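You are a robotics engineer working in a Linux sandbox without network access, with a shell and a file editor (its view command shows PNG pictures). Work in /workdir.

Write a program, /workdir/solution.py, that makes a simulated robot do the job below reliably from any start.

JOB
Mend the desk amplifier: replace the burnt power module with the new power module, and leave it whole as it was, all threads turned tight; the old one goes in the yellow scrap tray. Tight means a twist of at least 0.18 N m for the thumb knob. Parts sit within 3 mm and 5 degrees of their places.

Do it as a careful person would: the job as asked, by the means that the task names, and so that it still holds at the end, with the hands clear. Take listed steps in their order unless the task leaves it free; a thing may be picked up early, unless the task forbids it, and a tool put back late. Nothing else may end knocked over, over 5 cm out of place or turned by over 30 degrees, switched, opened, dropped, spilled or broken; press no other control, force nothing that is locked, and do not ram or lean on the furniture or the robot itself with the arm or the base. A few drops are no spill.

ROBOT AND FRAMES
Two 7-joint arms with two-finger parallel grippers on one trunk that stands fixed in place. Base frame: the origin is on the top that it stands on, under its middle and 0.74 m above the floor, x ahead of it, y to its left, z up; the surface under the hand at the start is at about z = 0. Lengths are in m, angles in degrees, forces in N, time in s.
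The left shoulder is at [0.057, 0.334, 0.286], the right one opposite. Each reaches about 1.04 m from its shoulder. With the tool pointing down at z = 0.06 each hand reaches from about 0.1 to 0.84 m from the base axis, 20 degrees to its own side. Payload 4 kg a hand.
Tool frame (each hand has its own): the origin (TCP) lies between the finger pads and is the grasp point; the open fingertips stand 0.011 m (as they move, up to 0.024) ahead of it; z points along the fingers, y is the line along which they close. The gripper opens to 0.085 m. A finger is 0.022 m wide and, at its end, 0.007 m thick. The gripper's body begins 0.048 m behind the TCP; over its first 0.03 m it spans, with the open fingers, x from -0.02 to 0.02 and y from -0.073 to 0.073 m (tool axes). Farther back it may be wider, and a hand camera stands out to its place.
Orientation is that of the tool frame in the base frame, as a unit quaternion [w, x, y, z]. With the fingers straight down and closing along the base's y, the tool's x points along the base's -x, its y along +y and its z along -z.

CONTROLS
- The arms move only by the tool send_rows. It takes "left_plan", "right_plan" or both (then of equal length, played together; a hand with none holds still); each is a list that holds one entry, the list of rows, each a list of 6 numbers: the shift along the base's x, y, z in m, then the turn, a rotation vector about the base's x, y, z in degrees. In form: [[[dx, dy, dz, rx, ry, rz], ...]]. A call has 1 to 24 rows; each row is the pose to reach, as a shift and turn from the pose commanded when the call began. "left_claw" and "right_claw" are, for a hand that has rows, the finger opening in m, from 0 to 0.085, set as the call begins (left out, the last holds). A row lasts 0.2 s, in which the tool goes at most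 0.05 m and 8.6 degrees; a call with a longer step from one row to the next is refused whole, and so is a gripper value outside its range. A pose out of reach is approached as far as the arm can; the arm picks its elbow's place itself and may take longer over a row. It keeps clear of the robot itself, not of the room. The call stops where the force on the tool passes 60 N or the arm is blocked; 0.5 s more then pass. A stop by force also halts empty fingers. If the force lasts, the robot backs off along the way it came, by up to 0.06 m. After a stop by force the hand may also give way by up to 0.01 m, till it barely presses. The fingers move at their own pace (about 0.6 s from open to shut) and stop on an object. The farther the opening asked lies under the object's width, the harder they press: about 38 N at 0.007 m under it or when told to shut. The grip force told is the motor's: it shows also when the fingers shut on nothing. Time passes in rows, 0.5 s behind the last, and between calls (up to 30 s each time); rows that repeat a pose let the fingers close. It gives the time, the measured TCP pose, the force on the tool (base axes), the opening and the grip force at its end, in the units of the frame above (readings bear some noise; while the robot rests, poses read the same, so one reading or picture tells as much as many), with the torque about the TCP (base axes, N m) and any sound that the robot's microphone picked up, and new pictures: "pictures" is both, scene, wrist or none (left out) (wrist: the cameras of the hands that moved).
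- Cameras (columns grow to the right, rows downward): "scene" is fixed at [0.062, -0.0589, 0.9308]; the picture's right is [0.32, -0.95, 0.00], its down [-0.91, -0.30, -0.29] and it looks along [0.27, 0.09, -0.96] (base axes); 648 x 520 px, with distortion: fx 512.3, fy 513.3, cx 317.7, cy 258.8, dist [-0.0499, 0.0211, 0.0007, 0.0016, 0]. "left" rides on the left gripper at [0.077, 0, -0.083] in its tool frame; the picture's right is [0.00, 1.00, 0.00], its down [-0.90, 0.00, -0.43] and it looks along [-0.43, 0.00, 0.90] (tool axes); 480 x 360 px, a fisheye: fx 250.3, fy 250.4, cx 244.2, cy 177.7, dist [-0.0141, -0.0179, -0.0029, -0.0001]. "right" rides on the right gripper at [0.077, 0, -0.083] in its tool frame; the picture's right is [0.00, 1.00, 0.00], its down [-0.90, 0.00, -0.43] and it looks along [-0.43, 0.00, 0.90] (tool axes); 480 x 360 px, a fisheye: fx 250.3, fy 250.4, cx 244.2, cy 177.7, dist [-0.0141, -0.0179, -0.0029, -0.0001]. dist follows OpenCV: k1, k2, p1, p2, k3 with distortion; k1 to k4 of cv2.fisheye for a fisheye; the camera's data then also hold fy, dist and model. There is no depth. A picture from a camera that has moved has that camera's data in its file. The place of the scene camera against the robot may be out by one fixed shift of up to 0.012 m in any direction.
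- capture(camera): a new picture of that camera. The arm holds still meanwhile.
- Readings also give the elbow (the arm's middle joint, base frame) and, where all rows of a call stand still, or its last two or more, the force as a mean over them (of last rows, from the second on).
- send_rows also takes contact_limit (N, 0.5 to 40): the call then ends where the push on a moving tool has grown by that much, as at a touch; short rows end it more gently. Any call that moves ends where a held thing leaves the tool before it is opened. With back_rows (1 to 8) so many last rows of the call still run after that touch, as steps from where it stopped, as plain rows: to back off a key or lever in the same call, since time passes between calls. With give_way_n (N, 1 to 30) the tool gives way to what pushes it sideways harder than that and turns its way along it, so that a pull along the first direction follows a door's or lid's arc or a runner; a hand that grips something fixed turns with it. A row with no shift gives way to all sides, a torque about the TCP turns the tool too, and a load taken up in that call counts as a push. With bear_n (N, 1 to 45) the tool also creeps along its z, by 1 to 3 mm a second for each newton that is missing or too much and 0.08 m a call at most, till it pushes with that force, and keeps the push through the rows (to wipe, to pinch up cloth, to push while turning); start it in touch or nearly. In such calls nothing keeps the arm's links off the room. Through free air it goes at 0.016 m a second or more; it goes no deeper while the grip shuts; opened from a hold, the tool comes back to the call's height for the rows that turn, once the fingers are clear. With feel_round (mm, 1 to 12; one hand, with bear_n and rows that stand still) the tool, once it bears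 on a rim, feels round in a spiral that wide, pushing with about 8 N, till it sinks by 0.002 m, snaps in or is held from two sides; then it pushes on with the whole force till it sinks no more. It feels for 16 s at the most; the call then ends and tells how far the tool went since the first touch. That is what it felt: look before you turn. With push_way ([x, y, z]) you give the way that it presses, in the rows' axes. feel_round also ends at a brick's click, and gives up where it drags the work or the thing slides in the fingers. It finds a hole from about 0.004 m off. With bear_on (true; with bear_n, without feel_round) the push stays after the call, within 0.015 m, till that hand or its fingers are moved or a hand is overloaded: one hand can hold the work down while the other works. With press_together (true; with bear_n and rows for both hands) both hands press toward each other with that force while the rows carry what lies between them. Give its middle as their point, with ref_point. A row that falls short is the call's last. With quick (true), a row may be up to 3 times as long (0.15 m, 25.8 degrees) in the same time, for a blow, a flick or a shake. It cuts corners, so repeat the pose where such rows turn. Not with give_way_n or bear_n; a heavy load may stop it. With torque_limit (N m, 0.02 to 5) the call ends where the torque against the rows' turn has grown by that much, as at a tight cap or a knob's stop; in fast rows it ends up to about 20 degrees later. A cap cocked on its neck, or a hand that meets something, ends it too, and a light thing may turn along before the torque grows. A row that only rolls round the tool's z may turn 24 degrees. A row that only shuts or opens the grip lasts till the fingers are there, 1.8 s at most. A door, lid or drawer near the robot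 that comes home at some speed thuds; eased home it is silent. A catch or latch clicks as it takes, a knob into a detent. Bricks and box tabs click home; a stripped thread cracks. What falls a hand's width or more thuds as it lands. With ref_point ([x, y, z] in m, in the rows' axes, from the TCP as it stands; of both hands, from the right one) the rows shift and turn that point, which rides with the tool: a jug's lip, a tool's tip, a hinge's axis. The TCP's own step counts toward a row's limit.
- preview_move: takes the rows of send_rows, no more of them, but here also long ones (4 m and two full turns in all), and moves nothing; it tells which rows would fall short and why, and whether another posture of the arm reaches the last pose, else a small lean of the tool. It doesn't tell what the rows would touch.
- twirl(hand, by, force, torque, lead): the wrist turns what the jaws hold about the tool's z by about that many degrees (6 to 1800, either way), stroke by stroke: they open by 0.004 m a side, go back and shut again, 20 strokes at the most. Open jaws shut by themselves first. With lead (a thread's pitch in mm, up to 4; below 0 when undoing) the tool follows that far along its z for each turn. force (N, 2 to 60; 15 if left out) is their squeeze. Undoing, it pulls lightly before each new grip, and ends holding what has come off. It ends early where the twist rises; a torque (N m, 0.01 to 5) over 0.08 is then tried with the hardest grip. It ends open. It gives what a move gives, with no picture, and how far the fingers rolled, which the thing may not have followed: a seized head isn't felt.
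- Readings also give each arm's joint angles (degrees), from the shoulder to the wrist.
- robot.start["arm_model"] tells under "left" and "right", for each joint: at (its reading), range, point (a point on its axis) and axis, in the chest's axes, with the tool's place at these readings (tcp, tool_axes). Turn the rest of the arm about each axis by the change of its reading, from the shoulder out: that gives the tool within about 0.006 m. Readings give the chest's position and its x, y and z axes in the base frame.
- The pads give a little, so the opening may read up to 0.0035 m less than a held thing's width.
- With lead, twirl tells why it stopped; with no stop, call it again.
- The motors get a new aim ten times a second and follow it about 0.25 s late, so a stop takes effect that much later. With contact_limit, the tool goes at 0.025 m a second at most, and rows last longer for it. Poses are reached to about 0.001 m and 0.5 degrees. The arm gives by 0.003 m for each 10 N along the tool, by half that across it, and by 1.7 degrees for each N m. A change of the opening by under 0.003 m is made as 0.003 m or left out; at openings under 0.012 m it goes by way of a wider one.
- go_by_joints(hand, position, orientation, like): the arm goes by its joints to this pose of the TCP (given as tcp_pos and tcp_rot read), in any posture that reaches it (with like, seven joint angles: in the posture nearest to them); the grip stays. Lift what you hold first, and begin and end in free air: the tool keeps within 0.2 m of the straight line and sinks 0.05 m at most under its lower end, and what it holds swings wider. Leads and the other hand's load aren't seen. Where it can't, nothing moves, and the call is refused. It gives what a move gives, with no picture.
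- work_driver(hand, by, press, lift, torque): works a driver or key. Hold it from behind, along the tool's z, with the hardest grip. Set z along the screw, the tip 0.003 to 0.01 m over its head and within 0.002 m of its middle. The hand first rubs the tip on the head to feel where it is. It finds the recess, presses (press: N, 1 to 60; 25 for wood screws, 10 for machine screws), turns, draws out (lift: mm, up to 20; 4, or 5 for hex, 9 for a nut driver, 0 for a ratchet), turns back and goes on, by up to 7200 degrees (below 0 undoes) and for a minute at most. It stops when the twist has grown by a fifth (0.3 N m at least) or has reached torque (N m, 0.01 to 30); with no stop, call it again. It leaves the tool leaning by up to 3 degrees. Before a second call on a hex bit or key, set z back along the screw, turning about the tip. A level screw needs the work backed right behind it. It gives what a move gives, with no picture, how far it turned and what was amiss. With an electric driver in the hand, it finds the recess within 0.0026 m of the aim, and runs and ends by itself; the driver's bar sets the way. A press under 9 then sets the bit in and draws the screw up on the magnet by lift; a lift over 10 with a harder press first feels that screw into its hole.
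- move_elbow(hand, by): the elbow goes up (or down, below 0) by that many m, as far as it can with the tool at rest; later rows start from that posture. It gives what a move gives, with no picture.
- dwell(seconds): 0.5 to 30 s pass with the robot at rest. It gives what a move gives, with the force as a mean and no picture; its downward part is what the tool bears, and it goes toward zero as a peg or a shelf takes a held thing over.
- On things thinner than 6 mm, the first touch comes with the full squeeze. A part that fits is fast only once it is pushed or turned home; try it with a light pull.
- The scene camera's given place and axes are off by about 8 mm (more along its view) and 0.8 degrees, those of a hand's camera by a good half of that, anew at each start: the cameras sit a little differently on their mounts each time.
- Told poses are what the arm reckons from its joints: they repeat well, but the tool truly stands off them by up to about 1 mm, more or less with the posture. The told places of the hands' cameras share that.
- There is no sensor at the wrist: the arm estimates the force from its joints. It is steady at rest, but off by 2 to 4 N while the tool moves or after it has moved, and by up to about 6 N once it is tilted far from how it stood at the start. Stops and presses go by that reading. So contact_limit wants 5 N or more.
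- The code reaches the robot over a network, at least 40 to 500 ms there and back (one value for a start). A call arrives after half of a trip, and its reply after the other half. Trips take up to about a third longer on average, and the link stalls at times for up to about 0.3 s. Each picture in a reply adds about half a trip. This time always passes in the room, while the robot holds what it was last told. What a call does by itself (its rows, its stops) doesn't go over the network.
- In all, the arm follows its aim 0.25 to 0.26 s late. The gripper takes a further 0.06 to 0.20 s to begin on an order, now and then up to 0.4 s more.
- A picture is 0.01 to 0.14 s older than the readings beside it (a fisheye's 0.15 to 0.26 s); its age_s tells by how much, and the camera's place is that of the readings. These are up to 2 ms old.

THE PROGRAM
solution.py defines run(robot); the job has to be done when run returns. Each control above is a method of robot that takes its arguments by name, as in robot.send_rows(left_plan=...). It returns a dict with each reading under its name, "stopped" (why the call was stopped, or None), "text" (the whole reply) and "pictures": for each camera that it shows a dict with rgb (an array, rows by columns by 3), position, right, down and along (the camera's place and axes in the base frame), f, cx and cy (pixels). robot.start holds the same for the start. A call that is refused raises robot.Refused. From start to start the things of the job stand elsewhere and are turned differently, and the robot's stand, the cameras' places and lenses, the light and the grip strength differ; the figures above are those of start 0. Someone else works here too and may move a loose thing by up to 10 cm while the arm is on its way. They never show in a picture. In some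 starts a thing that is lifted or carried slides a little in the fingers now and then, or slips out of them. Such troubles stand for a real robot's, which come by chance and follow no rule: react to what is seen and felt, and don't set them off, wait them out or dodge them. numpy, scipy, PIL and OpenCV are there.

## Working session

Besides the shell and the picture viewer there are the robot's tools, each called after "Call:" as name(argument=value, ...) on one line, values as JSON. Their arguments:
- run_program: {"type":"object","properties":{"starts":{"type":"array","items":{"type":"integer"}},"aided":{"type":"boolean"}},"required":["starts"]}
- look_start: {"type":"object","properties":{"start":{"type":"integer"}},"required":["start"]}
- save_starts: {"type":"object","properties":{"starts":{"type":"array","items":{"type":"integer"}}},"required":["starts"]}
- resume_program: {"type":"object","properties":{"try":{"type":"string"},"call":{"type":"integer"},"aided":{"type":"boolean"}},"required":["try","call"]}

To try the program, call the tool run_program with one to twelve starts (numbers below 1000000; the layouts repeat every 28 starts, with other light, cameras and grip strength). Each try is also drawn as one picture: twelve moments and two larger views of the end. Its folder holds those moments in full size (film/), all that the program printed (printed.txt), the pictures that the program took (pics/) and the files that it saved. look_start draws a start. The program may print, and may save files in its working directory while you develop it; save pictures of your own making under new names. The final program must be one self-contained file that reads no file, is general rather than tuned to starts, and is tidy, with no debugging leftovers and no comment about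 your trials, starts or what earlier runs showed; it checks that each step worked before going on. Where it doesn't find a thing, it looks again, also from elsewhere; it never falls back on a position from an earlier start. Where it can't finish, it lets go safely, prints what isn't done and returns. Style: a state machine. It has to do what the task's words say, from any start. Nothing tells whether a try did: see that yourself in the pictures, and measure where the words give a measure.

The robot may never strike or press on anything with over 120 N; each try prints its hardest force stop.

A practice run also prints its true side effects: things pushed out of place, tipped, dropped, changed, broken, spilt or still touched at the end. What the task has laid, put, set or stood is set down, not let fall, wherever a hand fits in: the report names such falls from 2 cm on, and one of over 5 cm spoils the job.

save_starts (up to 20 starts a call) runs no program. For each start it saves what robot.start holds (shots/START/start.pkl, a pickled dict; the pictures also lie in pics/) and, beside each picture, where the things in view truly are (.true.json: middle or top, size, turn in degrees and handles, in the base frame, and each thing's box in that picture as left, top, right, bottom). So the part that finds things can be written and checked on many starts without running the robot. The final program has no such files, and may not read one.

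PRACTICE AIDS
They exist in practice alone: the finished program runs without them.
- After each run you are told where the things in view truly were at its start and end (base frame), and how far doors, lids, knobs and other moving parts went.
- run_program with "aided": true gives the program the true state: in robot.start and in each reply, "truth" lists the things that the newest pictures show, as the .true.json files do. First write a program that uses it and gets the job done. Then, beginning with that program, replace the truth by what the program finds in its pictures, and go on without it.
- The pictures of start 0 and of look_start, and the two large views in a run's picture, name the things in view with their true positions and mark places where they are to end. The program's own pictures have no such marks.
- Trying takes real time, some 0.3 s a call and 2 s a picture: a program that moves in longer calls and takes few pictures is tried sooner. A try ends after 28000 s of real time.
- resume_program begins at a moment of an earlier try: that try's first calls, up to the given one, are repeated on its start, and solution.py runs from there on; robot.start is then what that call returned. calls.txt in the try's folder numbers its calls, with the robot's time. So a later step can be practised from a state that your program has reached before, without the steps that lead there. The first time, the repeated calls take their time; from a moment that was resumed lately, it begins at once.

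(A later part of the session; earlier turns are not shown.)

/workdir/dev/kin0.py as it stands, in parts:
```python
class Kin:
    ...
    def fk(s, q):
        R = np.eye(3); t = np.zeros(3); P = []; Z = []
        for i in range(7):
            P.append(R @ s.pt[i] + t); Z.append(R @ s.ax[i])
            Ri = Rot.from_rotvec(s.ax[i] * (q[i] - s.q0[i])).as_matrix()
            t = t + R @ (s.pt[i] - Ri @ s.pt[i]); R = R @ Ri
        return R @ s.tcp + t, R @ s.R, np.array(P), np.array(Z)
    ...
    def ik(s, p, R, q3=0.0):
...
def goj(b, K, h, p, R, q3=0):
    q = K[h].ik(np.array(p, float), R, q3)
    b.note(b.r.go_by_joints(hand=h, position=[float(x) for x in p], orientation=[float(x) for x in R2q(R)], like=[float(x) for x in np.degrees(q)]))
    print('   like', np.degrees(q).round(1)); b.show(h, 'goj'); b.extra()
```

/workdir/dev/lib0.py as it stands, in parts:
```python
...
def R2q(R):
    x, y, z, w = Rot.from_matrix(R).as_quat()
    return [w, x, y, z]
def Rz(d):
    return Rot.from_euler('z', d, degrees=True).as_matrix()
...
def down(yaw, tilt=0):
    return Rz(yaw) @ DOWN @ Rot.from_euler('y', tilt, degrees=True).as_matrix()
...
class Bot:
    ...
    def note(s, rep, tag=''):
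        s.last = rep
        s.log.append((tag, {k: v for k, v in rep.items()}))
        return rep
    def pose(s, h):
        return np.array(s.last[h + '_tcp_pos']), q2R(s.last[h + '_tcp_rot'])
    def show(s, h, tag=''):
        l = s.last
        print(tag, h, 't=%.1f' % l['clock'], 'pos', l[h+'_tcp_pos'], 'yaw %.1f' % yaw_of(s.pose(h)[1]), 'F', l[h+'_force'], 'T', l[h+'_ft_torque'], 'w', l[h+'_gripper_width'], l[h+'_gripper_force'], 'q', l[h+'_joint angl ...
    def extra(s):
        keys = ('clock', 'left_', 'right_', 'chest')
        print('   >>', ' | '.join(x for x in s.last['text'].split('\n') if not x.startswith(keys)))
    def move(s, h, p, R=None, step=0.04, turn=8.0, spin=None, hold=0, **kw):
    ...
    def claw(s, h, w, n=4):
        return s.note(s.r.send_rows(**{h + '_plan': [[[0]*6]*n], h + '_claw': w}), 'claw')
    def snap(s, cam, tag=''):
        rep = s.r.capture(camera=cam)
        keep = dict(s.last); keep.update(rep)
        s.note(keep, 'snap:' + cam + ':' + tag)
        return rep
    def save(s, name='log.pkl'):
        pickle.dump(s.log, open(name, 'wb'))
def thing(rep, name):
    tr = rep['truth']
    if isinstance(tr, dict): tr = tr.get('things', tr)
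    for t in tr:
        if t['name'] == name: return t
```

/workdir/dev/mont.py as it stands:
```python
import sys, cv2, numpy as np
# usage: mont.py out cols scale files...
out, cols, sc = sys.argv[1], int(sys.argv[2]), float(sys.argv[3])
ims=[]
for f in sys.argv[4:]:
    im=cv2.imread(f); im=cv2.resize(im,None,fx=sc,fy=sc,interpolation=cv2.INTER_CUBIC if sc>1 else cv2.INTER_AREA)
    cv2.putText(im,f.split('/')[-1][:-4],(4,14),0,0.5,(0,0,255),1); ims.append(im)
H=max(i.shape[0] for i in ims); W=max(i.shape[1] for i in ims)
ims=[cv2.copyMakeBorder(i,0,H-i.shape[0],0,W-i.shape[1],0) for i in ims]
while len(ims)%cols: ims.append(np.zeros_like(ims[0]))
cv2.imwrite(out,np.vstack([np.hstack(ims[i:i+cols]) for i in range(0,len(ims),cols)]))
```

Call:
resume_program(try="runs/005_start0", call=28, aided=true)

```text
start 0: the program ran to its end; ended at 271 s after 29 calls; force stops 0; side effects: amp lid is still touched; picture: runs/006_start0/film.png
truly, at the start (base frame, m): amplifier case middle [0.247, 0.004, 0.04], turned -78.0 degrees; amplifier lid middle [0.247, 0.004, 0.055], turned -78.0 degrees; new power module middle [0.21, -0.174, 0.018], turned -38.0 degrees; thumb knob middle [0.247, 0.004, 0.075], turned -78.0 degrees; scrap tray top [0.25, 0.195, 0.004], turned -90.0 degrees; lid middle [0.42, 0.47, 0.23], turned -70.0 degrees; leaflet middle [0.534, 0.03, 0.133], turned -70.0 degrees; water bottle middle [0.42, 0.47, 0.127], turned -70.0 degrees; parts bin middle [0.62, 0.5, 0.083], turned -90.0 degrees; yellow scrap tray middle [0.25, 0.195, 0.012], turned -90.0 degrees; mug middle [0.28, 0.48, 0.068], turned -120.0 degrees; yellow mini breadboard middle [0.685, 0.53, 0.028], turned -78.0 degrees
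truly, at the end (base frame, m): amplifier case middle [0.247, 0.003, 0.04], turned -78.0 degrees; amplifier lid middle [0.35, 0.199, 0.179], turned -78.0 degrees; new power module middle [0.21, -0.174, 0.018], turned -38.0 degrees; thumb knob middle [0.33, -0.2, 0.007], turned -93.0 degrees; burnt power module middle [0.255, -0.036, 0.025], turned -78.0 degrees; scrap tray top [0.25, 0.195, 0.004], turned -90.0 degrees; yellow scrap tray middle [0.25, 0.195, 0.012], turned -90.0 degrees; leaflet middle [0.534, 0.03, 0.133], turned -70.0 degrees; lid middle [0.42, 0.47, 0.23], turned -70.0 degrees; water bottle middle [0.42, 0.47, 0.127], turned -70.0 degrees; mug middle [0.28, 0.48, 0.068], turned -120.0 degrees; empty white reel middle [0.185, 0.555, 0.032], turned -70.0 degrees; parts bin middle [0.62, 0.5, 0.083], turned -90.0 degrees
e commanded pose now lies on the row's line, as far along as the tool got
 left t=254.9 pos [0.2472, 0.004, 0.0754] yaw 11.9 F [0.3, -0.2, 0.0] T [0.08, 0.04, -0.07] w 0.052 37.1 q [59.3, 29.8, -0.9, 118.1, 0.9, 32.1, 107.2] stop None
 left t=257.0 pos [0.2469, 0.0038, 0.0848] yaw 11.9 F [0.5, 0.2, -4.0] T [-0.16, 0.04, -0.02] w 0.052 38.2 q [59.2, 28.5, -1.1, 117.7, 1.0, 33.7, 107.1] stop None
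   >> left joints allow a turn about the tool's z of: [130.0, -290.0] | hardest press of base, trunk or arm so far: 84 N | stops so far: 2
{'name': 'amplifier lid', 'centre': [0.247, 0.004, 0.064], 'size': [0.15, 0.11, 0.026], 'yaw': -78.0, 'tilt': 0, 'foot_top_z': [0.051, 0.077]} {'name': 'amplifier case', 'centre': [0.247, 0.003, 0.04], 'size': [0.15, 0.133, 0.08], 'yaw': -78.0, 'tilt': 0, 'foot_top_z': [0.0, 0.08]}
 left t=259.4 pos [0.2471, 0.0039, 0.1366] yaw 11.9 F [-1.3, -1.0, -1.6] T [0.08, -0.17, -0.11] w 0.052 37.6 q [58.4, 22.4, -2.1, 114.3, 1.2, 43.2, 106.8] stop None
   >> left joints allow a turn about the tool's z of: [140.0, -310.0] | hardest press of base, trunk or arm so far: 84 N | stops so far: 2
{'name': 'amplifier lid', 'centre': [0.247, 0.004, 0.116], 'size': [0.15, 0.11, 0.026], 'yaw': -78.0, 'tilt': 0, 'foot_top_z': [0.103, 0.129]} {'name': 'amplifier case', 'centre': [0.247, 0.003, 0.04], 'size': [0.15, 0.133, 0.08], 'yaw': -78.0, 'tilt': 0, 'foot_top_z': [0.0, 0.08]}
 left t=262.6 pos [0.3503, 0.1997, 0.1994] yaw 12.5 F [0.4, -1.7, -2.1] T [0.23, -0.13, -0.05] w 0.052 37.6 q [31.8, 9.5, 8.9, 118.2, -1.7, 52.7, 145.6] stop None
{'name': 'burnt power module', 'centre': [0.255, -0.036, 0.025], 'size': [0.042, 0.054, 0.035], 'yaw': -78.0, 'tilt': 0, 'foot_top_z': [0.007, 0.042]}
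   like [ 48.1  10.9   0.  105.5  -0.   63.7 143.9]
goj right t=265.6 pos [0.2995, -0.0597, 0.2498] yaw 12.1 F [1.8, -0.7, 0.6] T [0.23, 0.21, 0.0] w 0.0496 0.1 q [48.8, 10.9, 0.7, 105.4, -0.2, 63.7, 144.2] stop None
   >> hardest press of base, trunk or arm so far: 84 N | stops so far: 2
 right t=266.8 pos [0.26, -0.0198, 0.1596] yaw 12.1 F [2.6, 0.7, 1.6] T [-0.04, 0.34, 0.08] w 0.0496 0.0 q [54.8, 19.4, -2.7, 113.4, 1.2, 47.3, 133.9] stop None
 right t=267.8 pos [0.271, -0.0306, 0.1098] yaw 12.1 F [1.1, 1.1, 0.4] T [-0.27, 0.27, 0.14] w 0.0496 0.1 q [54.3, 24.4, -0.6, 118.2, 0.7, 37.2, 136.7] stop None
 right t=270.9 pos [0.2493, -0.0394, 0.1109] yaw 101.9 F [1.1, 0.1, 1.5] T [-0.02, 0.21, 0.09] w 0.0496 0.1 q [12.5, 41.0, -65.8, 119.6, 48.4, 52.6, 175.8] stop None
```

```bash
cd /workdir; head -c 2600 runs/006_start0/printed.txt; python3 dev/mont.py tmp/m.png 3 1.35 $(ls runs/006_start0/pics/*left.png | tail -4 | sed -n '1p;2p;4p')  $(ls runs/006_start0/pics/*right.png | tail -3)
```

```text
{'stopped': None, 'text': 'right hand would fall short: row 2 (row 2: joint 4 at its end (1 is at the shoulder); short by 0.051 m and 0.0 degrees; no clear posture reaches the last pose from here; it does with the tool turned by [-15.0, 0.0, 0.0] degrees about the base axes)', 'right hand would fall short': 'row 2 (row 2: joint 4 at its end (1 is at the shoulder); short by 0.051 m and 0.0 degrees; no clear posture reaches the last pose from here; it does with the tool turned by [-15.0, 0.0, 0.0] degrees about the base axes)', 'truth': [{'name': 'amplifier case', 'centre': [0.247, 0.003, 0.04], 'size': [0.15, 0.133, 0.08], 'yaw': -78.0, 'tilt': 0, 'foot_top_z': [0.0, 0.08]}, {'name': 'amplifier lid', 'centre': [0.247, 0.004, 0.055], 'size': [0.15, 0.11, 0.026], 'yaw': -78.0, 'tilt':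 0, 'foot_top_z': [0.042, 0.068]}, {'name': 'new power module', 'centre': [0.21, -0.174, 0.018], 'size': [0.042, 0.054, 0.035], 'yaw': -38.0, 'tilt': 0, 'foot_top_z': [0.0, 0.035]}, {'name': 'thumb knob', 'centre': [0.33, -0.2, 0.007], 'size': [0.028, 0.028, 0.014], 'yaw': -93.0, 'tilt': 0, 'foot_top_z': [0.0, 0.014]}, {'name': 'scrap tray', 'top': [0.25, 0.195, 0.004], 'size': [0.114, 0.094], 'yaw': -90.0}, {'name': 'lid', 'centre': [0.42, 0.47, 0.23], 'size': [0.032, 0.032, 0.013], 'yaw': -70.0, 'tilt': 0, 'foot_top_z': [0.224, 0.237]}, {'name': 'water bottle', 'centre': [0.42, 0.47, 0.127], 'size': [0.064, 0.064, 0.213], 'yaw': -70.0, 'tilt': 0, 'foot_top_z': [0.02, 0.233]}, {'name': 'leaflet', 'centre': [0.534, 0.03, 0.133], 'size': [0.42, 0.193, 0.265], 'yaw': -70.0, 'tilt': 0, 'foot_top_z': [0.0, 0.265]}, {'name': 'parts bin', 'centre': [0.62, 0.5, 0.083], 'size': [0.15, 0.235, 0.125], 'yaw': -90.0, 'tilt': 0, 'foot_top_z': [0.02, 0.145], 'handles': [[0.506, 0.5, 0.085]]}, {'name': 'yellow scrap tray', 'centre': [0.25, 0.195, 0.012], 'size': [0.12, 0.1, 0.024], 'yaw': -90.0, 'tilt': 0, 'foot_top_z': [0.0, 0.024]}, {'name': 'mug', 'centre': [0.28, 0.48, 0.068], 'size': [0.116, 0.078, 0.095], 'yaw': -120.0, 'tilt': 0, 'foot_top_z': [0.02, 0.115], 'handles': [[0.253, 0.434, 0.076]]}, {'name': 'yellow mini breadboard', 'centre': [0.685, 0.53, 0.028], 'size': [0.035, 0.046, 0.008], 'yaw': -78.0, 'tilt': 0, 'foot_top_z': [0.024, 0.033]}], 'pictures': {}}
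   like [  5.4   0.3   0.  107.7  -0.   72.  174.6]
goj right t=241.1 pos [0.3604, -0.2996, 0.2996] yaw -0.1 F [0.9, -0.7, 1.0] T [0.1, 0.15, -0.26] w 0.0496 0.0 q [0.6, 0.4, -5.2, 107.6, 0.3, 71.8, 174.0] stop None
   >> the right upper arm leant on something, up to 29 N | hardest press of base, trunk or arm so far: 84 N | sto
```

View /workdir/tmp/m.png

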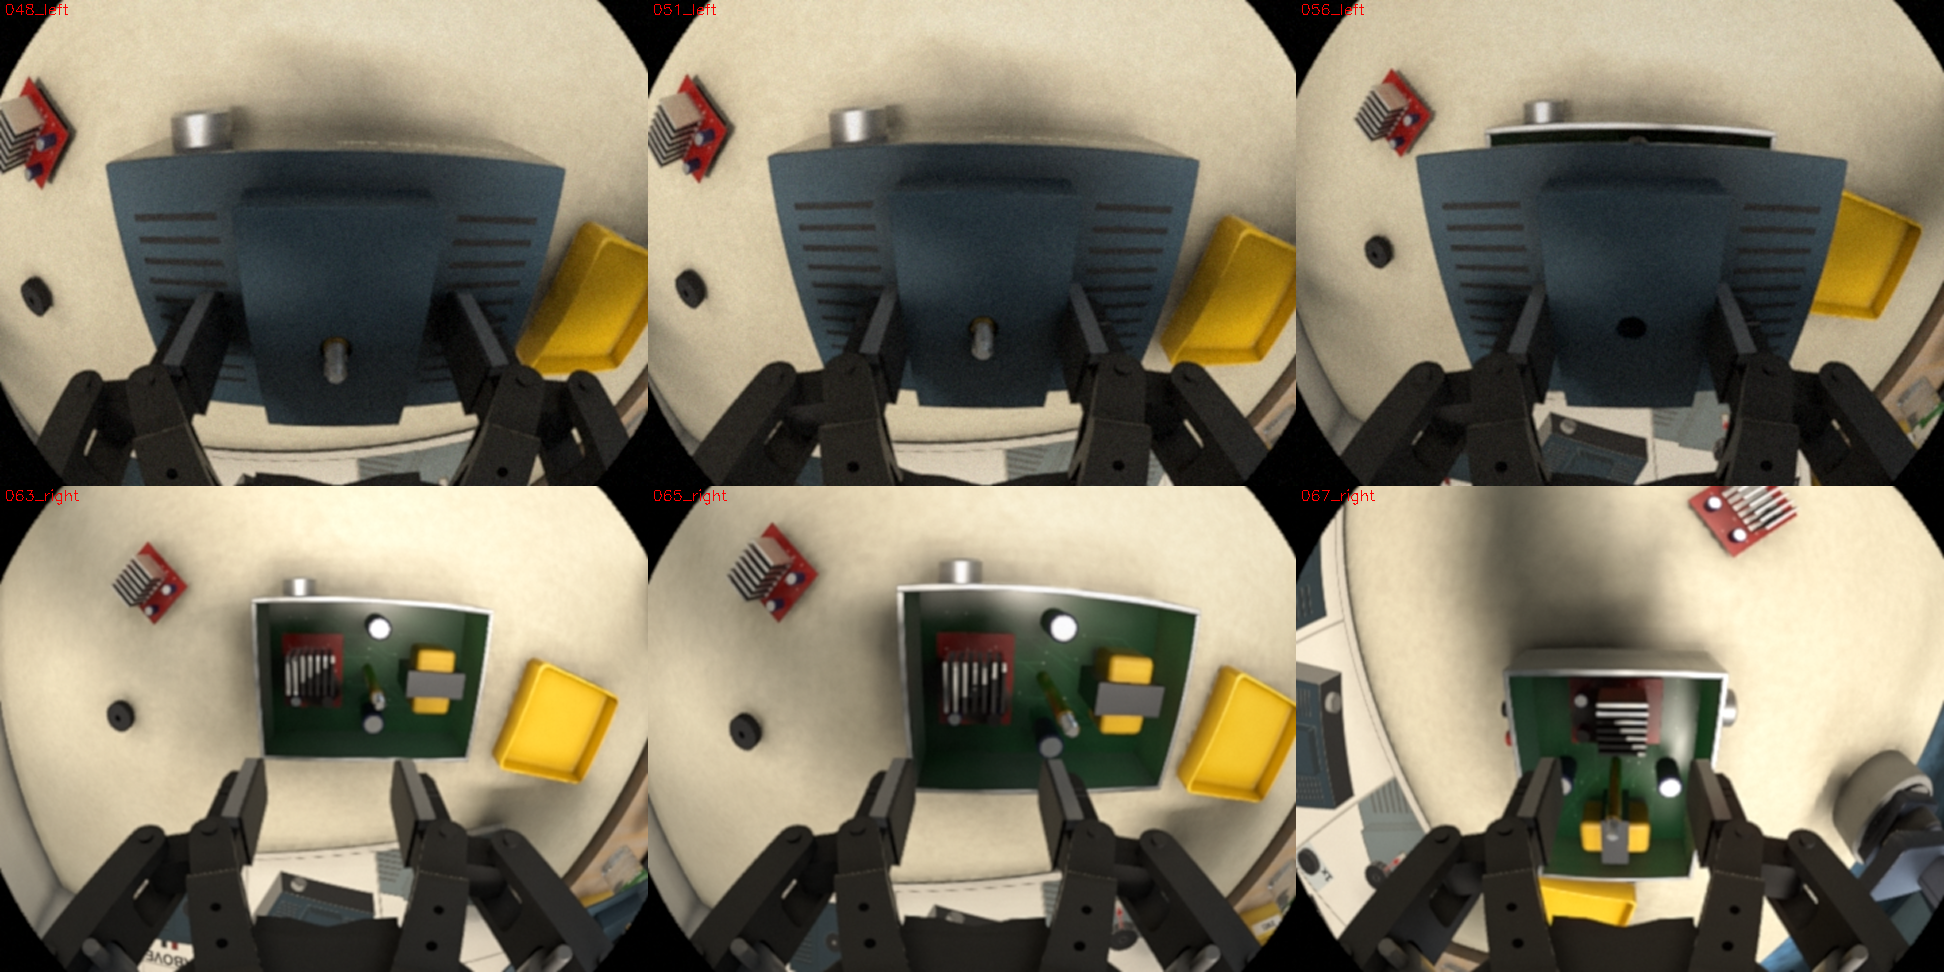

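```bash
cd /workdir; tail -c +2600 runs/006_start0/printed.txt | head -12 | cut -c1-260; tail -4 runs/006_start0/calls.txt; cat > dev/e1.py <<'E'
def T(b,*names):
    for n in names:
        t=thing(b.last,n)
        if t: print('      ',n,t['centre'],t['yaw'],t['tilt'])
def run(robot):
    b = Bot(robot)
    st = pickle.load(open('/workdir/shots/0/start.pkl','rb'))
    K = {h: Kin(st, h) for h in ('left','right')}
    try:
        b.note(robot.dwell(seconds=0.5))
        b.move('left',[0.35,0.2,0.33],down(12))
        b.move('left',[0.35,0.38,0.33],down(12))
        h='right'
        b.move(h,[0.27,-0.03,0.16],down(12))
        c=np.array([0.247,0.0035,0]); A=Rz(-78)
        for loc,y in (([0.0,0,0.13],-78),([0.06,0,0.10],-78),([0.04,-0.003,0.085],-78)):
            goj(b,K,h,c+A@loc,down(y)) if loc[2]>0.12 else b.move(h,c+A@loc,down(y),claw=0.046); b.snap(h)
        b.move(h,c+A@[0.04,-0.003,0.053],down(-78),step=0.004,contact_limit=6); b.show(h); b.snap(h)
        b.claw(h,0.015); b.show(h); b.snap(h); T(b,'burnt power module','amplifier case')
        for i in range(8):
            p,R=b.pose(h)
            b.move(h,p+[0,0,0.002],R,step=0.001,hold=2); b.show(h); b.extra(); b.snap(h); T(b,'burnt power module','amplifier case')
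        b.move(h,c+A@[0.04,-0.003,0.09],down(-78),step=0.01); b.show(h); b.snap(h);T(b,'burnt power module','amplifier case')
        b.move(h,c+A@[0.04,-0.003,0.15],down(-78)); b.show(h); b.snap(h);T(b,'burnt power module','amplifier case')
    finally:
        b.save()
E
cat dev/lib0.py dev/kin0.py dev/e1.py > solution.py
```

```text
ops so far: 2
   like [ 43.6   4.5   0.  103.2   0.   72.3 124.4]
goj left t=245.3 pos [0.2999, 0.1002, 0.3004] yaw 11.9 F [2.1, 0.5, -2.0] T [-0.06, 0.35, -0.21] w 0.0853 0.0 q [41.0, 4.6, -3.0, 103.1, 0.4, 72.4, 124.0] stop None
   >> hardest press of base, trunk or arm so far: 84 N | stops so far: 2
   like [ 60.   20.    0.  112.4   0.   47.6 108. ]
goj left t=247.3 pos [0.2464, 0.0038, 0.1593] yaw 11.9 F [-0.6, 1.7, 2.4] T [-0.28, -0.14, 0.01] w 0.0853 0.1 q [59.4, 20.1, -0.8, 112.4, 0.5, 47.6, 107.5] stop None
   >> hardest press of base, trunk or arm so far: 84 N | stops so far: 2
 left t=252.0 pos [0.2467, 0.0034, 0.0666] yaw 11.9 F [-1.6, -1.0, 1.5] T [0.14, -0.19, 0.02] w 0.0751 0.0 q [59.5, 31.0, -0.8, 118.5, 0.8, 30.5, 107.2] stop stopped in row 14 (left hand): the force on the tool changed by as much as was asked; the commanded po
   >> left joints allow a turn about the tool's z of: [130.0, -290.0] | hardest press of base, trunk or arm so far: 84 N | stops so far: 2 | stopped in row 14 (left hand): the force on the tool changed by as much as was asked; the commanded pose now lies on th
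 left t=254.9 pos [0.2472, 0.004, 0.0754] yaw 11.9 F [0.3, -0.2, 0.0] T [0.08, 0.04, -0.07] w 0.052 37.1 q [59.3, 29.8, -0.9, 118.1, 0.9, 32.1, 107.2] stop None
 left t=257.0 pos [0.2469, 0.0038, 0.0848] yaw 11.9 F [0.5, 0.2, -4.0] T [-0.16, 0.04, -0.02] w 0.052 38.2 q [59.2, 28.5, -1.1, 117.7, 1.0, 33.7, 107.1] stop None
   >> left joints allow a turn about the tool's z of: [130.0, -290.0] | hardest press of base, trunk or arm so far: 84 N | stops so far: 2
54 267.8 s send_rows
55 267.9 s capture
56 270.9 s send_rows
57 270.9 s capture
```

Call:
resume_program(try="runs/006_start0", call=55, aided=true)

```text
start 0: the program ran to its end; ended at 301 s after 34 calls; force stops 0; side effects: amp module burnt is still touched; amp lid is still touched; picture: runs/007_start0/film.png
truly, at the start (base frame, m): amplifier case middle [0.247, 0.004, 0.04], turned -78.0 degrees; amplifier lid middle [0.247, 0.004, 0.055], turned -78.0 degrees; new power module middle [0.21, -0.174, 0.018], turned -38.0 degrees; thumb knob middle [0.247, 0.004, 0.075], turned -78.0 degrees; scrap tray top [0.25, 0.195, 0.004], turned -90.0 degrees; lid middle [0.42, 0.47, 0.23], turned -70.0 degrees; leaflet middle [0.534, 0.03, 0.133], turned -70.0 degrees; water bottle middle [0.42, 0.47, 0.127], turned -70.0 degrees; parts bin middle [0.62, 0.5, 0.083], turned -90.0 degrees; yellow scrap tray middle [0.25, 0.195, 0.012], turned -90.0 degrees; mug middle [0.28, 0.48, 0.068], turned -120.0 degrees; yellow mini breadboard middle [0.685, 0.53, 0.028], turned -78.0 degrees
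truly, at the end (base frame, m): amplifier case middle [0.247, 0.004, 0.04], turned -78.0 degrees; amplifier lid middle [0.35, 0.38, 0.305], turned -78.0 degrees; new power module middle [0.21, -0.174, 0.018], turned -38.0 degrees; thumb knob middle [0.33, -0.2, 0.007], turned -93.0 degrees; burnt power module middle [0.256, -0.036, 0.121], turned -79.0 degrees; scrap tray top [0.25, 0.195, 0.004], turned -90.0 degrees; lid middle [0.42, 0.47, 0.23], turned -70.0 degrees; water bottle middle [0.42, 0.47, 0.127], turned -70.0 degrees; yellow scrap tray middle [0.25, 0.195, 0.012], turned -90.0 degrees; leaflet middle [0.534, 0.03, 0.133], turned -70.0 degrees; mug middle [0.28, 0.48, 0.068], turned -120.0 degrees; empty white reel middle [0.185, 0.555, 0.032], turned -70.0 degrees; kitchen scale tare button middle [0.274, 0.625, 0.039], slid to -0.0 (shut 0.0, open 0.002); parts bin middle [0.62, 0.5, 0.083], turned -90.0 degrees; kitchen scale middle [0.36, 0.68, 0.029], turned -90.0 degrees
truly, parts that move: kitchen scale tare button slides from 0 (shut) to 2 (open) mm: -0 at the start, -0 to -0 on the way, -0 at the end
9 q [54.5, 30.0, -2.3, 123.0, 1.7, 27.3, 44.4] stop None
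   >> right joints allow a turn about the tool's z of: [280.0, -200.0] | hardest press of base, trunk or arm so far: 84 N | stops so far: 2
       burnt power module [0.256, -0.035, 0.032] -78.0 0
       amplifier case [0.247, 0.004, 0.04] -78.0 0
 right t=293.6 pos [0.2523, -0.0363, 0.0628] yaw -77.6 F [1.2, 0.5, -0.3] T [-0.19, 0.27, -0.19] w 0.0258 38.2 q [54.5, 29.8, -2.3, 122.9, 1.7, 27.6, 44.4] stop None
   >> right joints allow a turn about the tool's z of: [280.0, -200.0] | hardest press of base, trunk or arm so far: 84 N | stops so far: 2
       burnt power module [0.256, -0.035, 0.034] -78.0 0
       amplifier case [0.247, 0.004, 0.04] -78.0 0
 right t=295.3 pos [0.253, -0.0364, 0.0646] yaw -77.6 F [-0.1, -2.5, 0.1] T [0.27, 0.01, -0.09] w 0.0258 37.6 q [54.3, 29.5, -2.4, 122.8, 1.7, 28.0, 44.5] stop None
   >> right joints allow a turn about the tool's z of: [280.0, -200.0] | hardest press of base, trunk or arm so far: 84 N | stops so far: 2
       burnt power module [0.257, -0.035, 0.036] -78.0 0
       amplifier case [0.247, 0.004, 0.04] -78.0 0
 right t=297.0 pos [0.2533, -0.0364, 0.0674] yaw -77.6 F [2.2, 0.3, -1.4] T [-0.01, 0.4, -0.1] w 0.0258 37.7 q [54.3, 29.1, -2.4, 122.6, 1.7, 28.6, 44.5] stop None
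   >> right joints allow a turn about the tool's z of: [280.0, -200.0] | hardest press of base, trunk or arm so far: 84 N | stops so far: 2
       burnt power module [0.257, -0.035, 0.039] -78.0 0
       amplifier case [0.247, 0.004, 0.04] -78.0 0
 right t=298.6 pos [0.2534, -0.0365, 0.069] yaw -77.6 F [1.0, -0.7, 0.8] T [0.04, 0.2, -0.14] w 0.0258 37.8 q [54.3, 28.9, -2.5, 122.6, 1.7, 28.9, 44.5] stop None
   >> right joints allow a turn about the tool's z of: [280.0, -200.0] | hardest press of base, trunk or arm so far: 84 N | stops so far: 2
       burnt power module [0.257, -0.035, 0.041] -78.0 0
       amplifier case [0.247, 0.004, 0.04] -78.0 0
 right t=299.9 pos [0.2515, -0.0356, 0.0909] yaw -78.2 F [1.5, 0.0, 0.1] T [0.01, 0.25, -0.22] w 0.0258 38.2 q [55.4, 25.7, -2.1, 121.6, 2.1, 32.8, 42.9] stop None
       burnt power module [0.256, -0.035, 0.062] -79.0 1
       amplifier case [0.247, 0.004, 0.04] -78.0 0
 right t=301.0 pos [0.2522, -0.0371, 0.1498] yaw -78.1 F [0.8, -0.9, 0.7] T [0.08, 0.15, -0.11] w 0.0258 37.2 q [53.8, 18.2, -3.3, 117.8, 1.4, 43.7, 43.9] stop None
       burnt power module [0.256, -0.036, 0.121] -79.0 1
       amplifier case [0.247, 0.004, 0.04] -78.0 0
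```

```bash
cd /workdir; grep -v ">>" runs/007_start0/printed.txt | head -18 | cut -c1-150; python3 dev/mont.py tmp/m.png 3 1.35 $(ls runs/007_start0/pics/*right.png | tail -15 | sed -n '1p;2p;3p;5p;14p;15p')
```

```text
   like [ 60.5  23.7   0.  113.7  -0.   42.6  41.5]
goj right t=279.1 pos [0.2471, 0.0037, 0.13] yaw -78.1 F [1.2, 0.5, 2.1] T [-0.06, 0.16, -0.04] w 0.0496 0.0 q [59.5, 23.9, -1.4, 113.4, 0.9, 42.9, 40
 right t=283.5 pos [0.2526, -0.0365, 0.0527] yaw -77.7 F [0.4, 0.4, 2.3] T [-0.12, 0.03, 0.18] w 0.0456 0.1 q [55.2, 31.0, -1.7, 123.7, 1.9, 25.2, 44.
 right t=285.4 pos [0.2512, -0.0366, 0.0532] yaw -77.7 F [-2.4, -0.7, 3.5] T [0.2, 0.23, 0.06] w 0.0258 37.9 q [54.5, 31.1, -2.3, 123.3, 1.6, 26.0, 44
       burnt power module [0.255, -0.036, 0.025] -78.0 0
       amplifier case [0.247, 0.003, 0.04] -78.0 0
 right t=287.1 pos [0.2516, -0.0366, 0.0532] yaw -77.5 F [-1.6, -0.7, -4.6] T [0.19, 0.22, 0.14] w 0.0258 37.6 q [54.5, 31.1, -2.3, 123.3, 1.7, 26.0, 
       burnt power module [0.256, -0.036, 0.025] -78.0 0
       amplifier case [0.247, 0.003, 0.04] -78.0 0
 right t=288.8 pos [0.2523, -0.0363, 0.0571] yaw -77.5 F [-0.8, -1.1, -0.3] T [-0.09, 0.16, -0.17] w 0.0258 38.3 q [54.5, 30.6, -2.3, 123.1, 1.7, 26.7
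       burnt power module [0.256, -0.035, 0.029] -78.0 0
       amplifier case [0.247, 0.004, 0.04] -78.0 0
 right t=290.4 pos [0.2524, -0.0365, 0.0592] yaw -77.6 F [0.6, -0.2, 0.8] T [-0.14, 0.2, -0.15] w 0.0258 38.1 q [54.5, 30.3, -2.3, 123.1, 1.7, 27.0, 4
       burnt power module [0.256, -0.035, 0.03] -78.0 0
       amplifier case [0.247, 0.004, 0.04] -78.0 0
 right t=292.1 pos [0.2525, -0.0364, 0.0608] yaw -77.6 F [1.3, -0.8, -0.3] T [0.05, 0.29, -0.17] w 0.0258 36.9 q [54.5, 30.0, -2.3, 123.0, 1.7, 27.3, 
       burnt power module [0.256, -0.035, 0.032] -78.0 0
       amplifier case [0.247, 0.004, 0.04] -78.0 0
```

View /workdir/tmp/m.png

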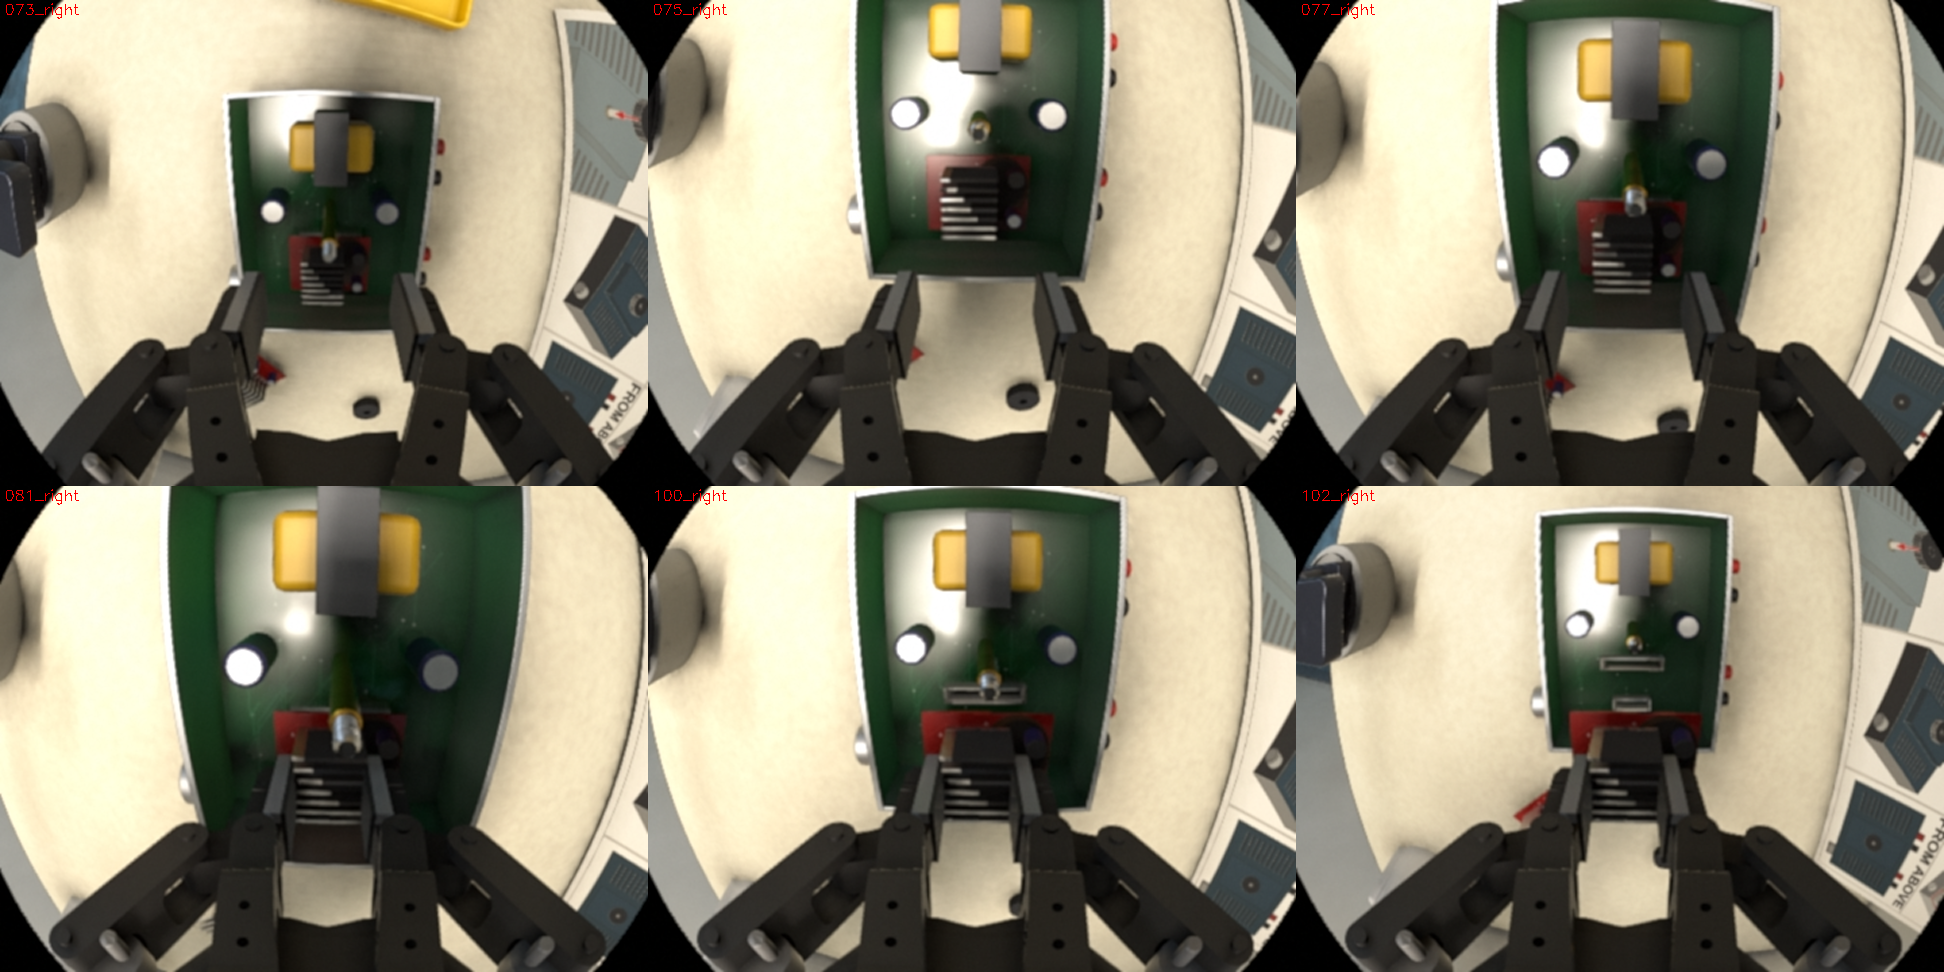

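```bash
cd /workdir; tail -2 runs/007_start0/calls.txt; cat >> dev/kin0.py <<'E'
def T(b,*names):
    for n in names:
        t=thing(b.last,n)
        if t: print('      ',n,t['centre'],t['yaw'],t['tilt'])
def gj(b, K, h, p, R, q3=0):
    q = K[h].ik(np.array(p, float), R, q3)
    b.note(b.r.go_by_joints(hand=h, position=[float(x) for x in p], orientation=[float(x) for x in R2q(R)], like=[float(x) for x in np.degrees(q)]))
    if b.last['stopped'] or 'leant' in b.last['text']: b.show(h); b.extra()
E
cat > dev/e1.py <<'E'
def run(robot):
    b = Bot(robot)
    st = pickle.load(open('/workdir/shots/0/start.pkl','rb'))
    K = {h: Kin(st, h) for h in ('left','right')}
    try:
        b.note(robot.dwell(seconds=0.5))
        h='right'
        b.move(h,[0.25,0.195,0.15],down(-78)); b.snap(h,'tray')
        b.move(h,[0.25,0.195,0.06],down(-78))
        b.move(h,[0.25,0.195,0.04],down(-78),step=0.003,contact_limit=6); b.show(h)
        b.claw(h,0.046); b.move(h,[0.25,0.195,0.12],down(-78)); b.snap(h,'tray'); T(b,'burnt power module')
        gj(b,K,h,[0.33,-0.22,0.3],down(-10))
        h='left'
        b.move(h,[0.37,0.32,0.33],down(-78)); b.move(h,[0.37,0.32,0.05],down(-78)); b.snap(h,'lidhand')
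        b.move(h,[0.37,0.32,0.02],down(-78),step=0.003,contact_limit=6); b.show(h)
        b.claw(h,0.08); b.move(h,[0.37,0.32,0.12],down(-78)); b.snap(h,'lid'); T(b,'amplifier lid')
        b.move(h,[0.37,0.32,0.3],down(-78))
        c=np.array([0.247,0.0035,0]); A=Rz(-78)
        gj(b,K,h,[0.25,0.0,0.25],down(-78))
        def view(tgt,yaw,z,tag,off=0.03):
            R=down(yaw); p=np.array([tgt[0],tgt[1],z])-R[:,0]*off
            gj(b,K,h,p,R); b.move(h,p,R,hold=1); b.snap(h,tag)
        for yaw in (-168,-123,-78,-33,12,57):
            view(c,yaw,0.13,'case',0.02)
        for yaw in (57,12,-78,-168):
            view(c+A@[0.04,0,0],yaw,0.105,'case',0.04)
        m=np.array([0.21,-0.174,0])
        gj(b,K,h,[0.25,0.0,0.2],down(-168))
        gj(b,K,h,[0.21,-0.174,0.2],down(-168))
        for yaw in (-173,-128,-83,-38,7,52):
            view(m,yaw,0.085,'module',0.01)
        b.move(h,[0.21,-0.174,0.085],down(-38),claw=0.046); b.snap(h,'module')
        M=Rz(-38)
        b.move(h,m+M@[0,-0.004,0.046],down(-38),step=0.005); b.snap(h,'module')
        b.claw(h,0.015); b.show(h); b.snap(h,'module'); T(b,'new power module')
        b.move(h,m+M@[0,-0.004,0.14],down(-38)); b.snap(h,'modhand'); T(b,'new power module')
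        gj(b,K,h,c+A@[0.04,-0.004,0.14],down(-78)); b.snap(h,'modhand'); T(b,'new power module')
        b.move(h,c+A@[0.04,-0.004,0.075],down(-78),step=0.02); b.snap(h,'modhand'); T(b,'new power module'); b.show(h)
    finally:
        b.save()
E
cat dev/lib0.py dev/kin0.py dev/e1.py > solution.py
```

```text
88 301.0 s send_rows
89 301.1 s capture
```

Call:
resume_program(try="runs/007_start0", call=88, aided=true)

```text
start 0: the program crashed; ended at 416 s after 50 calls; force stops 0; side effects: none; picture: runs/008_start0/film.png
truly, at the start (base frame, m): amplifier case middle [0.247, 0.004, 0.04], turned -78.0 degrees; amplifier lid middle [0.247, 0.004, 0.055], turned -78.0 degrees; new power module middle [0.21, -0.174, 0.018], turned -38.0 degrees; thumb knob middle [0.247, 0.004, 0.075], turned -78.0 degrees; scrap tray top [0.25, 0.195, 0.004], turned -90.0 degrees; lid middle [0.42, 0.47, 0.23], turned -70.0 degrees; leaflet middle [0.534, 0.03, 0.133], turned -70.0 degrees; water bottle middle [0.42, 0.47, 0.127], turned -70.0 degrees; parts bin middle [0.62, 0.5, 0.083], turned -90.0 degrees; yellow scrap tray middle [0.25, 0.195, 0.012], turned -90.0 degrees; mug middle [0.28, 0.48, 0.068], turned -120.0 degrees; yellow mini breadboard middle [0.685, 0.53, 0.028], turned -78.0 degrees
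truly, at the end (base frame, m): amplifier case middle [0.247, 0.004, 0.04], turned -78.0 degrees; amplifier lid middle [0.37, 0.32, 0.013], turned -168.0 degrees; new power module middle [0.21, -0.174, 0.018], turned -38.0 degrees; thumb knob middle [0.33, -0.2, 0.007], turned -93.0 degrees; burnt power module middle [0.254, 0.196, 0.022], turned -78.0 degrees; scrap tray top [0.25, 0.195, 0.004], turned -90.0 degrees; yellow scrap tray middle [0.25, 0.195, 0.012], turned -90.0 degrees; leaflet middle [0.534, 0.03, 0.133], turned -70.0 degrees
truly, parts that move: kitchen scale tare button slides from 0 (shut) to 2 (open) mm: -0 at the start, -0 to -0 on the way, -0 at the end; top desk drawer slides from 0 (shut) to 360 (open) mm: 0 at the start, 0 to 0 on the way, 0 at the end
 right t=307.2 pos [0.2502, 0.195, 0.0503] yaw -78.1 F [0.4, 0.2, 2.3] T [-0.03, 0.11, 0.14] w 0.0258 37.9 q [68.9, 49.1, -1.9, 80.9, 1.8, 50.1, 30.6] stop stopped in row 6 (right hand): the force on the tool changed by as much as was asked; the commanded pose now lies on the row's line, as far along as the tool got
       burnt power module [0.254, 0.196, 0.022] -78.0 0
 left t=324.1 pos [0.37, 0.3196, 0.0374] yaw -77.7 F [0.5, -1.5, 4.9] T [0.13, 0.06, -0.1] w 0.052 37.8 q [133.6, -90.9, 76.9, 133.2, 81.6, 100.1, 170.3] stop stopped in row 6 (left hand): the force on the tool changed by as much as was asked; the commanded pose now lies on the row's line, as far along as the tool got
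       amplifier lid [0.37, 0.32, 0.013] -168.0 0
Traceback (most recent call last):
  File "solution.py", line 152, in run
    gj(b,K,h,[0.21,-0.174,0.2],down(-168))
    ~~^^^^^^^^^^^^^^^^^^^^^^^^^^^^^^^^^^^^
  File "solution.py", line 122, in gj
    b.note(b.r.go_by_joints(hand=h, position=[float(x) for x in p], orientation=[float(x) for x in R2q(R)], like=[float(x) for x in np.degrees(q)]))
           ~~~~~~~~~~~~~~~~^^^^^^^^^^^^^^^^^^^^^^^^^^^^^^^^^^^^^^^^^^^^^^^^^^^^^^^^^^^^^^^^^^^^^^^^^^^^^^^^^^^^^^^^^^^^^^^^^^^^^^^^^^^^^^^^^^^^^^^^
Refused: it found no way there; nothing moved
```

```bash
cd /workdir; sed -n '100,140p' runs/008_start0/calls.txt | tr '\n' ';'; cat >> dev/kin0.py <<'E'
def gq(b, K, h, qd):
    p, R = K[h].fk(np.radians(qd))[:2]
    b.note(b.r.go_by_joints(hand=h, position=[float(x) for x in p], orientation=[float(x) for x in R2q(R)], like=[float(x) for x in qd]))
    b.show(h,'gq'); b.extra()
E
cat > dev/e1.py <<'E'
def run(robot):
    b = Bot(robot)
    st = pickle.load(open('/workdir/shots/0/start.pkl','rb'))
    K = {h: Kin(st, h) for h in ('left','right')}
    try:
        b.note(robot.dwell(seconds=0.5))
        b.show('left'); b.show('right')
        gq(b,K,'right',[10,-20,0,75,0,60,140]); b.snap('scene')
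        h='left'
        c=np.array([0.247,0.0035,0]); A=Rz(-78)
        def view(tgt,yaw,z,tag,off=0.03):
            R=down(yaw); p=np.array([tgt[0],tgt[1],z])-R[:,0]*off
            gj(b,K,h,p,R); b.move(h,p,R,hold=1); b.snap(h,tag)
        m=np.array([0.21,-0.174,0])
        gj(b,K,h,[0.21,-0.174,0.2],down(-168))
        for yaw in (-173,-128,-83,-38,7,52):
            view(m,yaw,0.085,'module',0.01)
        gj(b,K,h,[0.21,-0.174,0.085],down(-38))
        b.move(h,[0.21,-0.174,0.085],down(-38),claw=0.046); b.snap(h,'module')
        M=Rz(-38)
        b.move(h,m+M@[0,-0.004,0.046],down(-38),step=0.005); b.snap(h,'module')
        b.claw(h,0.015); b.show(h); b.snap(h,'module'); T(b,'new power module')
        b.move(h,m+M@[0,-0.004,0.14],down(-38)); b.snap(h,'modhand'); T(b,'new power module')
        gj(b,K,h,c+A@[0.04,-0.004,0.14],down(-78)); b.snap(h,'modhand'); T(b,'new power module')
        b.move(h,c+A@[0.04,-0.004,0.075],down(-78),step=0.02); b.snap(h,'modhand'); T(b,'new power module'); b.show(h)
    finally:
        b.save()
E
cat dev/lib0.py dev/kin0.py dev/e1.py > solution.py
```

```text
100 322.3 s capture;101 324.1 s send_rows;102 325.9 s send_rows;103 327.1 s send_rows;104 327.2 s capture;105 328.9 s send_rows;106 346.6 s go_by_joints;107 351.8 s go_by_joints;108 352.8 s send_rows;109 352.8 s capture;110 355.9 s go_by_joints;111 356.9 s send_rows;112 356.9 s capture;113 359.9 s go_by_joints;114 360.9 s send_rows;115 360.9 s capture;116 377.5 s go_by_joints;117 378.4 s send_rows;118 378.5 s capture;119 381.4 s go_by_joints;120 382.4 s send_rows;121 382.5 s capture;122 385.6 s go_by_joints;123 386.6 s send_rows;124 386.6 s capture;125 387.7 s go_by_joints;126 388.7 s send_rows;127 388.8 s capture;128 391.8 s go_by_joints;129 392.8 s send_rows;130 392.9 s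 capture;131 407.4 s go_by_joints;132 408.4 s send_rows;133 408.5 s capture;134 413.5 s go_by_joints;135 414.6 s send_rows;136 414.7 s capture;137 416.3 s go_by_joints;
```

Call:
resume_program(try="runs/008_start0", call=137, aided=true)

```text
start 0: the program ran to its end; ended at 489 s after 35 calls; force stops 0; side effects: amp module is still touched; picture: runs/009_start0/film.png
truly, at the start (base frame, m): amplifier case middle [0.247, 0.004, 0.04], turned -78.0 degrees; amplifier lid middle [0.247, 0.004, 0.055], turned -78.0 degrees; new power module middle [0.21, -0.174, 0.018], turned -38.0 degrees; thumb knob middle [0.247, 0.004, 0.075], turned -78.0 degrees; scrap tray top [0.25, 0.195, 0.004], turned -90.0 degrees; lid middle [0.42, 0.47, 0.23], turned -70.0 degrees; leaflet middle [0.534, 0.03, 0.133], turned -70.0 degrees; water bottle middle [0.42, 0.47, 0.127], turned -70.0 degrees; parts bin middle [0.62, 0.5, 0.083], turned -90.0 degrees; yellow scrap tray middle [0.25, 0.195, 0.012], turned -90.0 degrees; mug middle [0.28, 0.48, 0.068], turned -120.0 degrees; yellow mini breadboard middle [0.685, 0.53, 0.028], turned -78.0 degrees
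truly, at the end (base frame, m): amplifier case middle [0.247, 0.004, 0.04], turned -78.0 degrees; amplifier lid middle [0.37, 0.32, 0.013], turned -168.0 degrees; new power module middle [0.256, -0.035, 0.047], turned -78.0 degrees; thumb knob middle [0.33, -0.2, 0.007], turned -93.0 degrees; burnt power module middle [0.254, 0.196, 0.022], turned -78.0 degrees; scrap tray top [0.25, 0.195, 0.004], turned -90.0 degrees; yellow scrap tray middle [0.25, 0.195, 0.012], turned -90.0 degrees; leaflet middle [0.534, 0.03, 0.133], turned -70.0 degrees
truly, parts that move: kitchen scale tare button slides from 0 (shut) to 2 (open) mm: -0 at the start, -0 to -0 on the way, -0 at the end
 left t=417.3 pos [0.2502, 0.0, 0.1999] yaw -167.9 F [0.6, -1.0, -0.9] T [0.07, 0.11, -0.07] w 0.0802 0.1 q [59.2, 16.9, -0.9, 107.8, 0.4, 55.3, -72.5] stop None
 right t=417.3 pos [0.3297, -0.2199, 0.3001] yaw -10.2 F [1.4, 0.0, 1.9] T [0.11, 0.42, -0.01] w 0.0456 0.2 q [23.6, -1.2, 1.7, 109.2, 0.0, 71.9, 147.8] stop None
gq right t=419.6 pos [0.4476, -0.2598, 0.7312] yaw -9.6 F [0.0, 1.6, 3.5] T [0.07, 0.38, -0.17] w 0.0456 0.1 q [12.6, -19.9, 1.0, 74.6, 1.7, 60.5, 138.9] stop None
   >> hardest press of base, trunk or arm so far: 84 N | stops so far: 2
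 left t=469.5 pos [0.2076, -0.1774, 0.0456] yaw -38.1 F [0.7, 0.1, 1.6] T [0.05, 0.01, -0.02] w 0.0258 36.3 q [73.9, 46.3, 0.7, 88.4, -1.1, 45.2, 145.3] stop None
       new power module [0.21, -0.174, 0.018] -38.0 0
       new power module [0.21, -0.174, 0.113] -38.0 0
       new power module [0.255, -0.036, 0.112] -78.0 0
       new power module [0.256, -0.035, 0.047] -78.0 0
 left t=488.7 pos [0.2517, -0.0366, 0.0749] yaw -77.7 F [0.8, 0.5, 0.7] T [-0.12, 0.14, -0.14] w 0.0258 36.3 q [66.3, 32.9, 5.8, 111.2, -5.2, 36.2, -159.5] stop None
```

```bash
cd /workdir; tail -2 runs/009_start0/calls.txt; cat > dev/e1.py <<'E'
def run(robot):
    b = Bot(robot)
    try:
        b.note(robot.dwell(seconds=0.5))
        h='left'
        c=np.array([0.247,0.0035,0]); A=Rz(-78)
        for dx,dy,dw in [(3,0,0),(2,0,0),(1,0,0),(0,0,0),(-1,0,0),(-2,0,0),(-3,0,0),(0,3,0),(0,2,0),(0,1,0),(0,-1,0),(0,-2,0),(0,-3,0),(0,0,3),(0,0,-3),(0,0,6)]:
            p=c+A@[0.04+dx/1000,-0.004+dy/1000,0.0]
            b.move(h,p+[0,0,0.066],down(-78+dw),step=0.01,hold=1)
            b.move(h,p+[0,0,0.066],down(-78+dw),step=0.01,hold=1)
            l0=A.T@(b.pose(h)[0]-c)*1000
            b.move(h,p+[0,0,0.052],down(-78+dw),step=0.001,contact_limit=6)
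            l=A.T@(b.pose(h)[0]-c)*1000
            print((dx,dy,dw),l0.round(1),l.round(1),(A.T@b.last[h+'_force']).round(1),bool(b.last['stopped']),[x for x in b.last['text'].split('\n') if 'sound' in x or 'click' in x])
            q,R=b.pose(h); b.move(h,[q[0],q[1],0.066],R,step=0.005)
        p=c+A@[0.04,-0.004,0.0]
        b.move(h,p+[0,0,0.066],down(-78),step=0.01,hold=1); b.snap(h); T(b,'new power module','amplifier case')
        for lim in (6,10,15,20):
            b.move(h,p+[0,0,0.045],down(-78),step=0.001,contact_limit=lim); b.show(h); b.extra(); b.snap(h); T(b,'new power module','amplifier case')
    finally:
        b.save()
E
cat dev/lib0.py dev/kin0.py dev/e1.py > solution.py
```

```text
171 488.7 s send_rows
172 488.8 s capture
```

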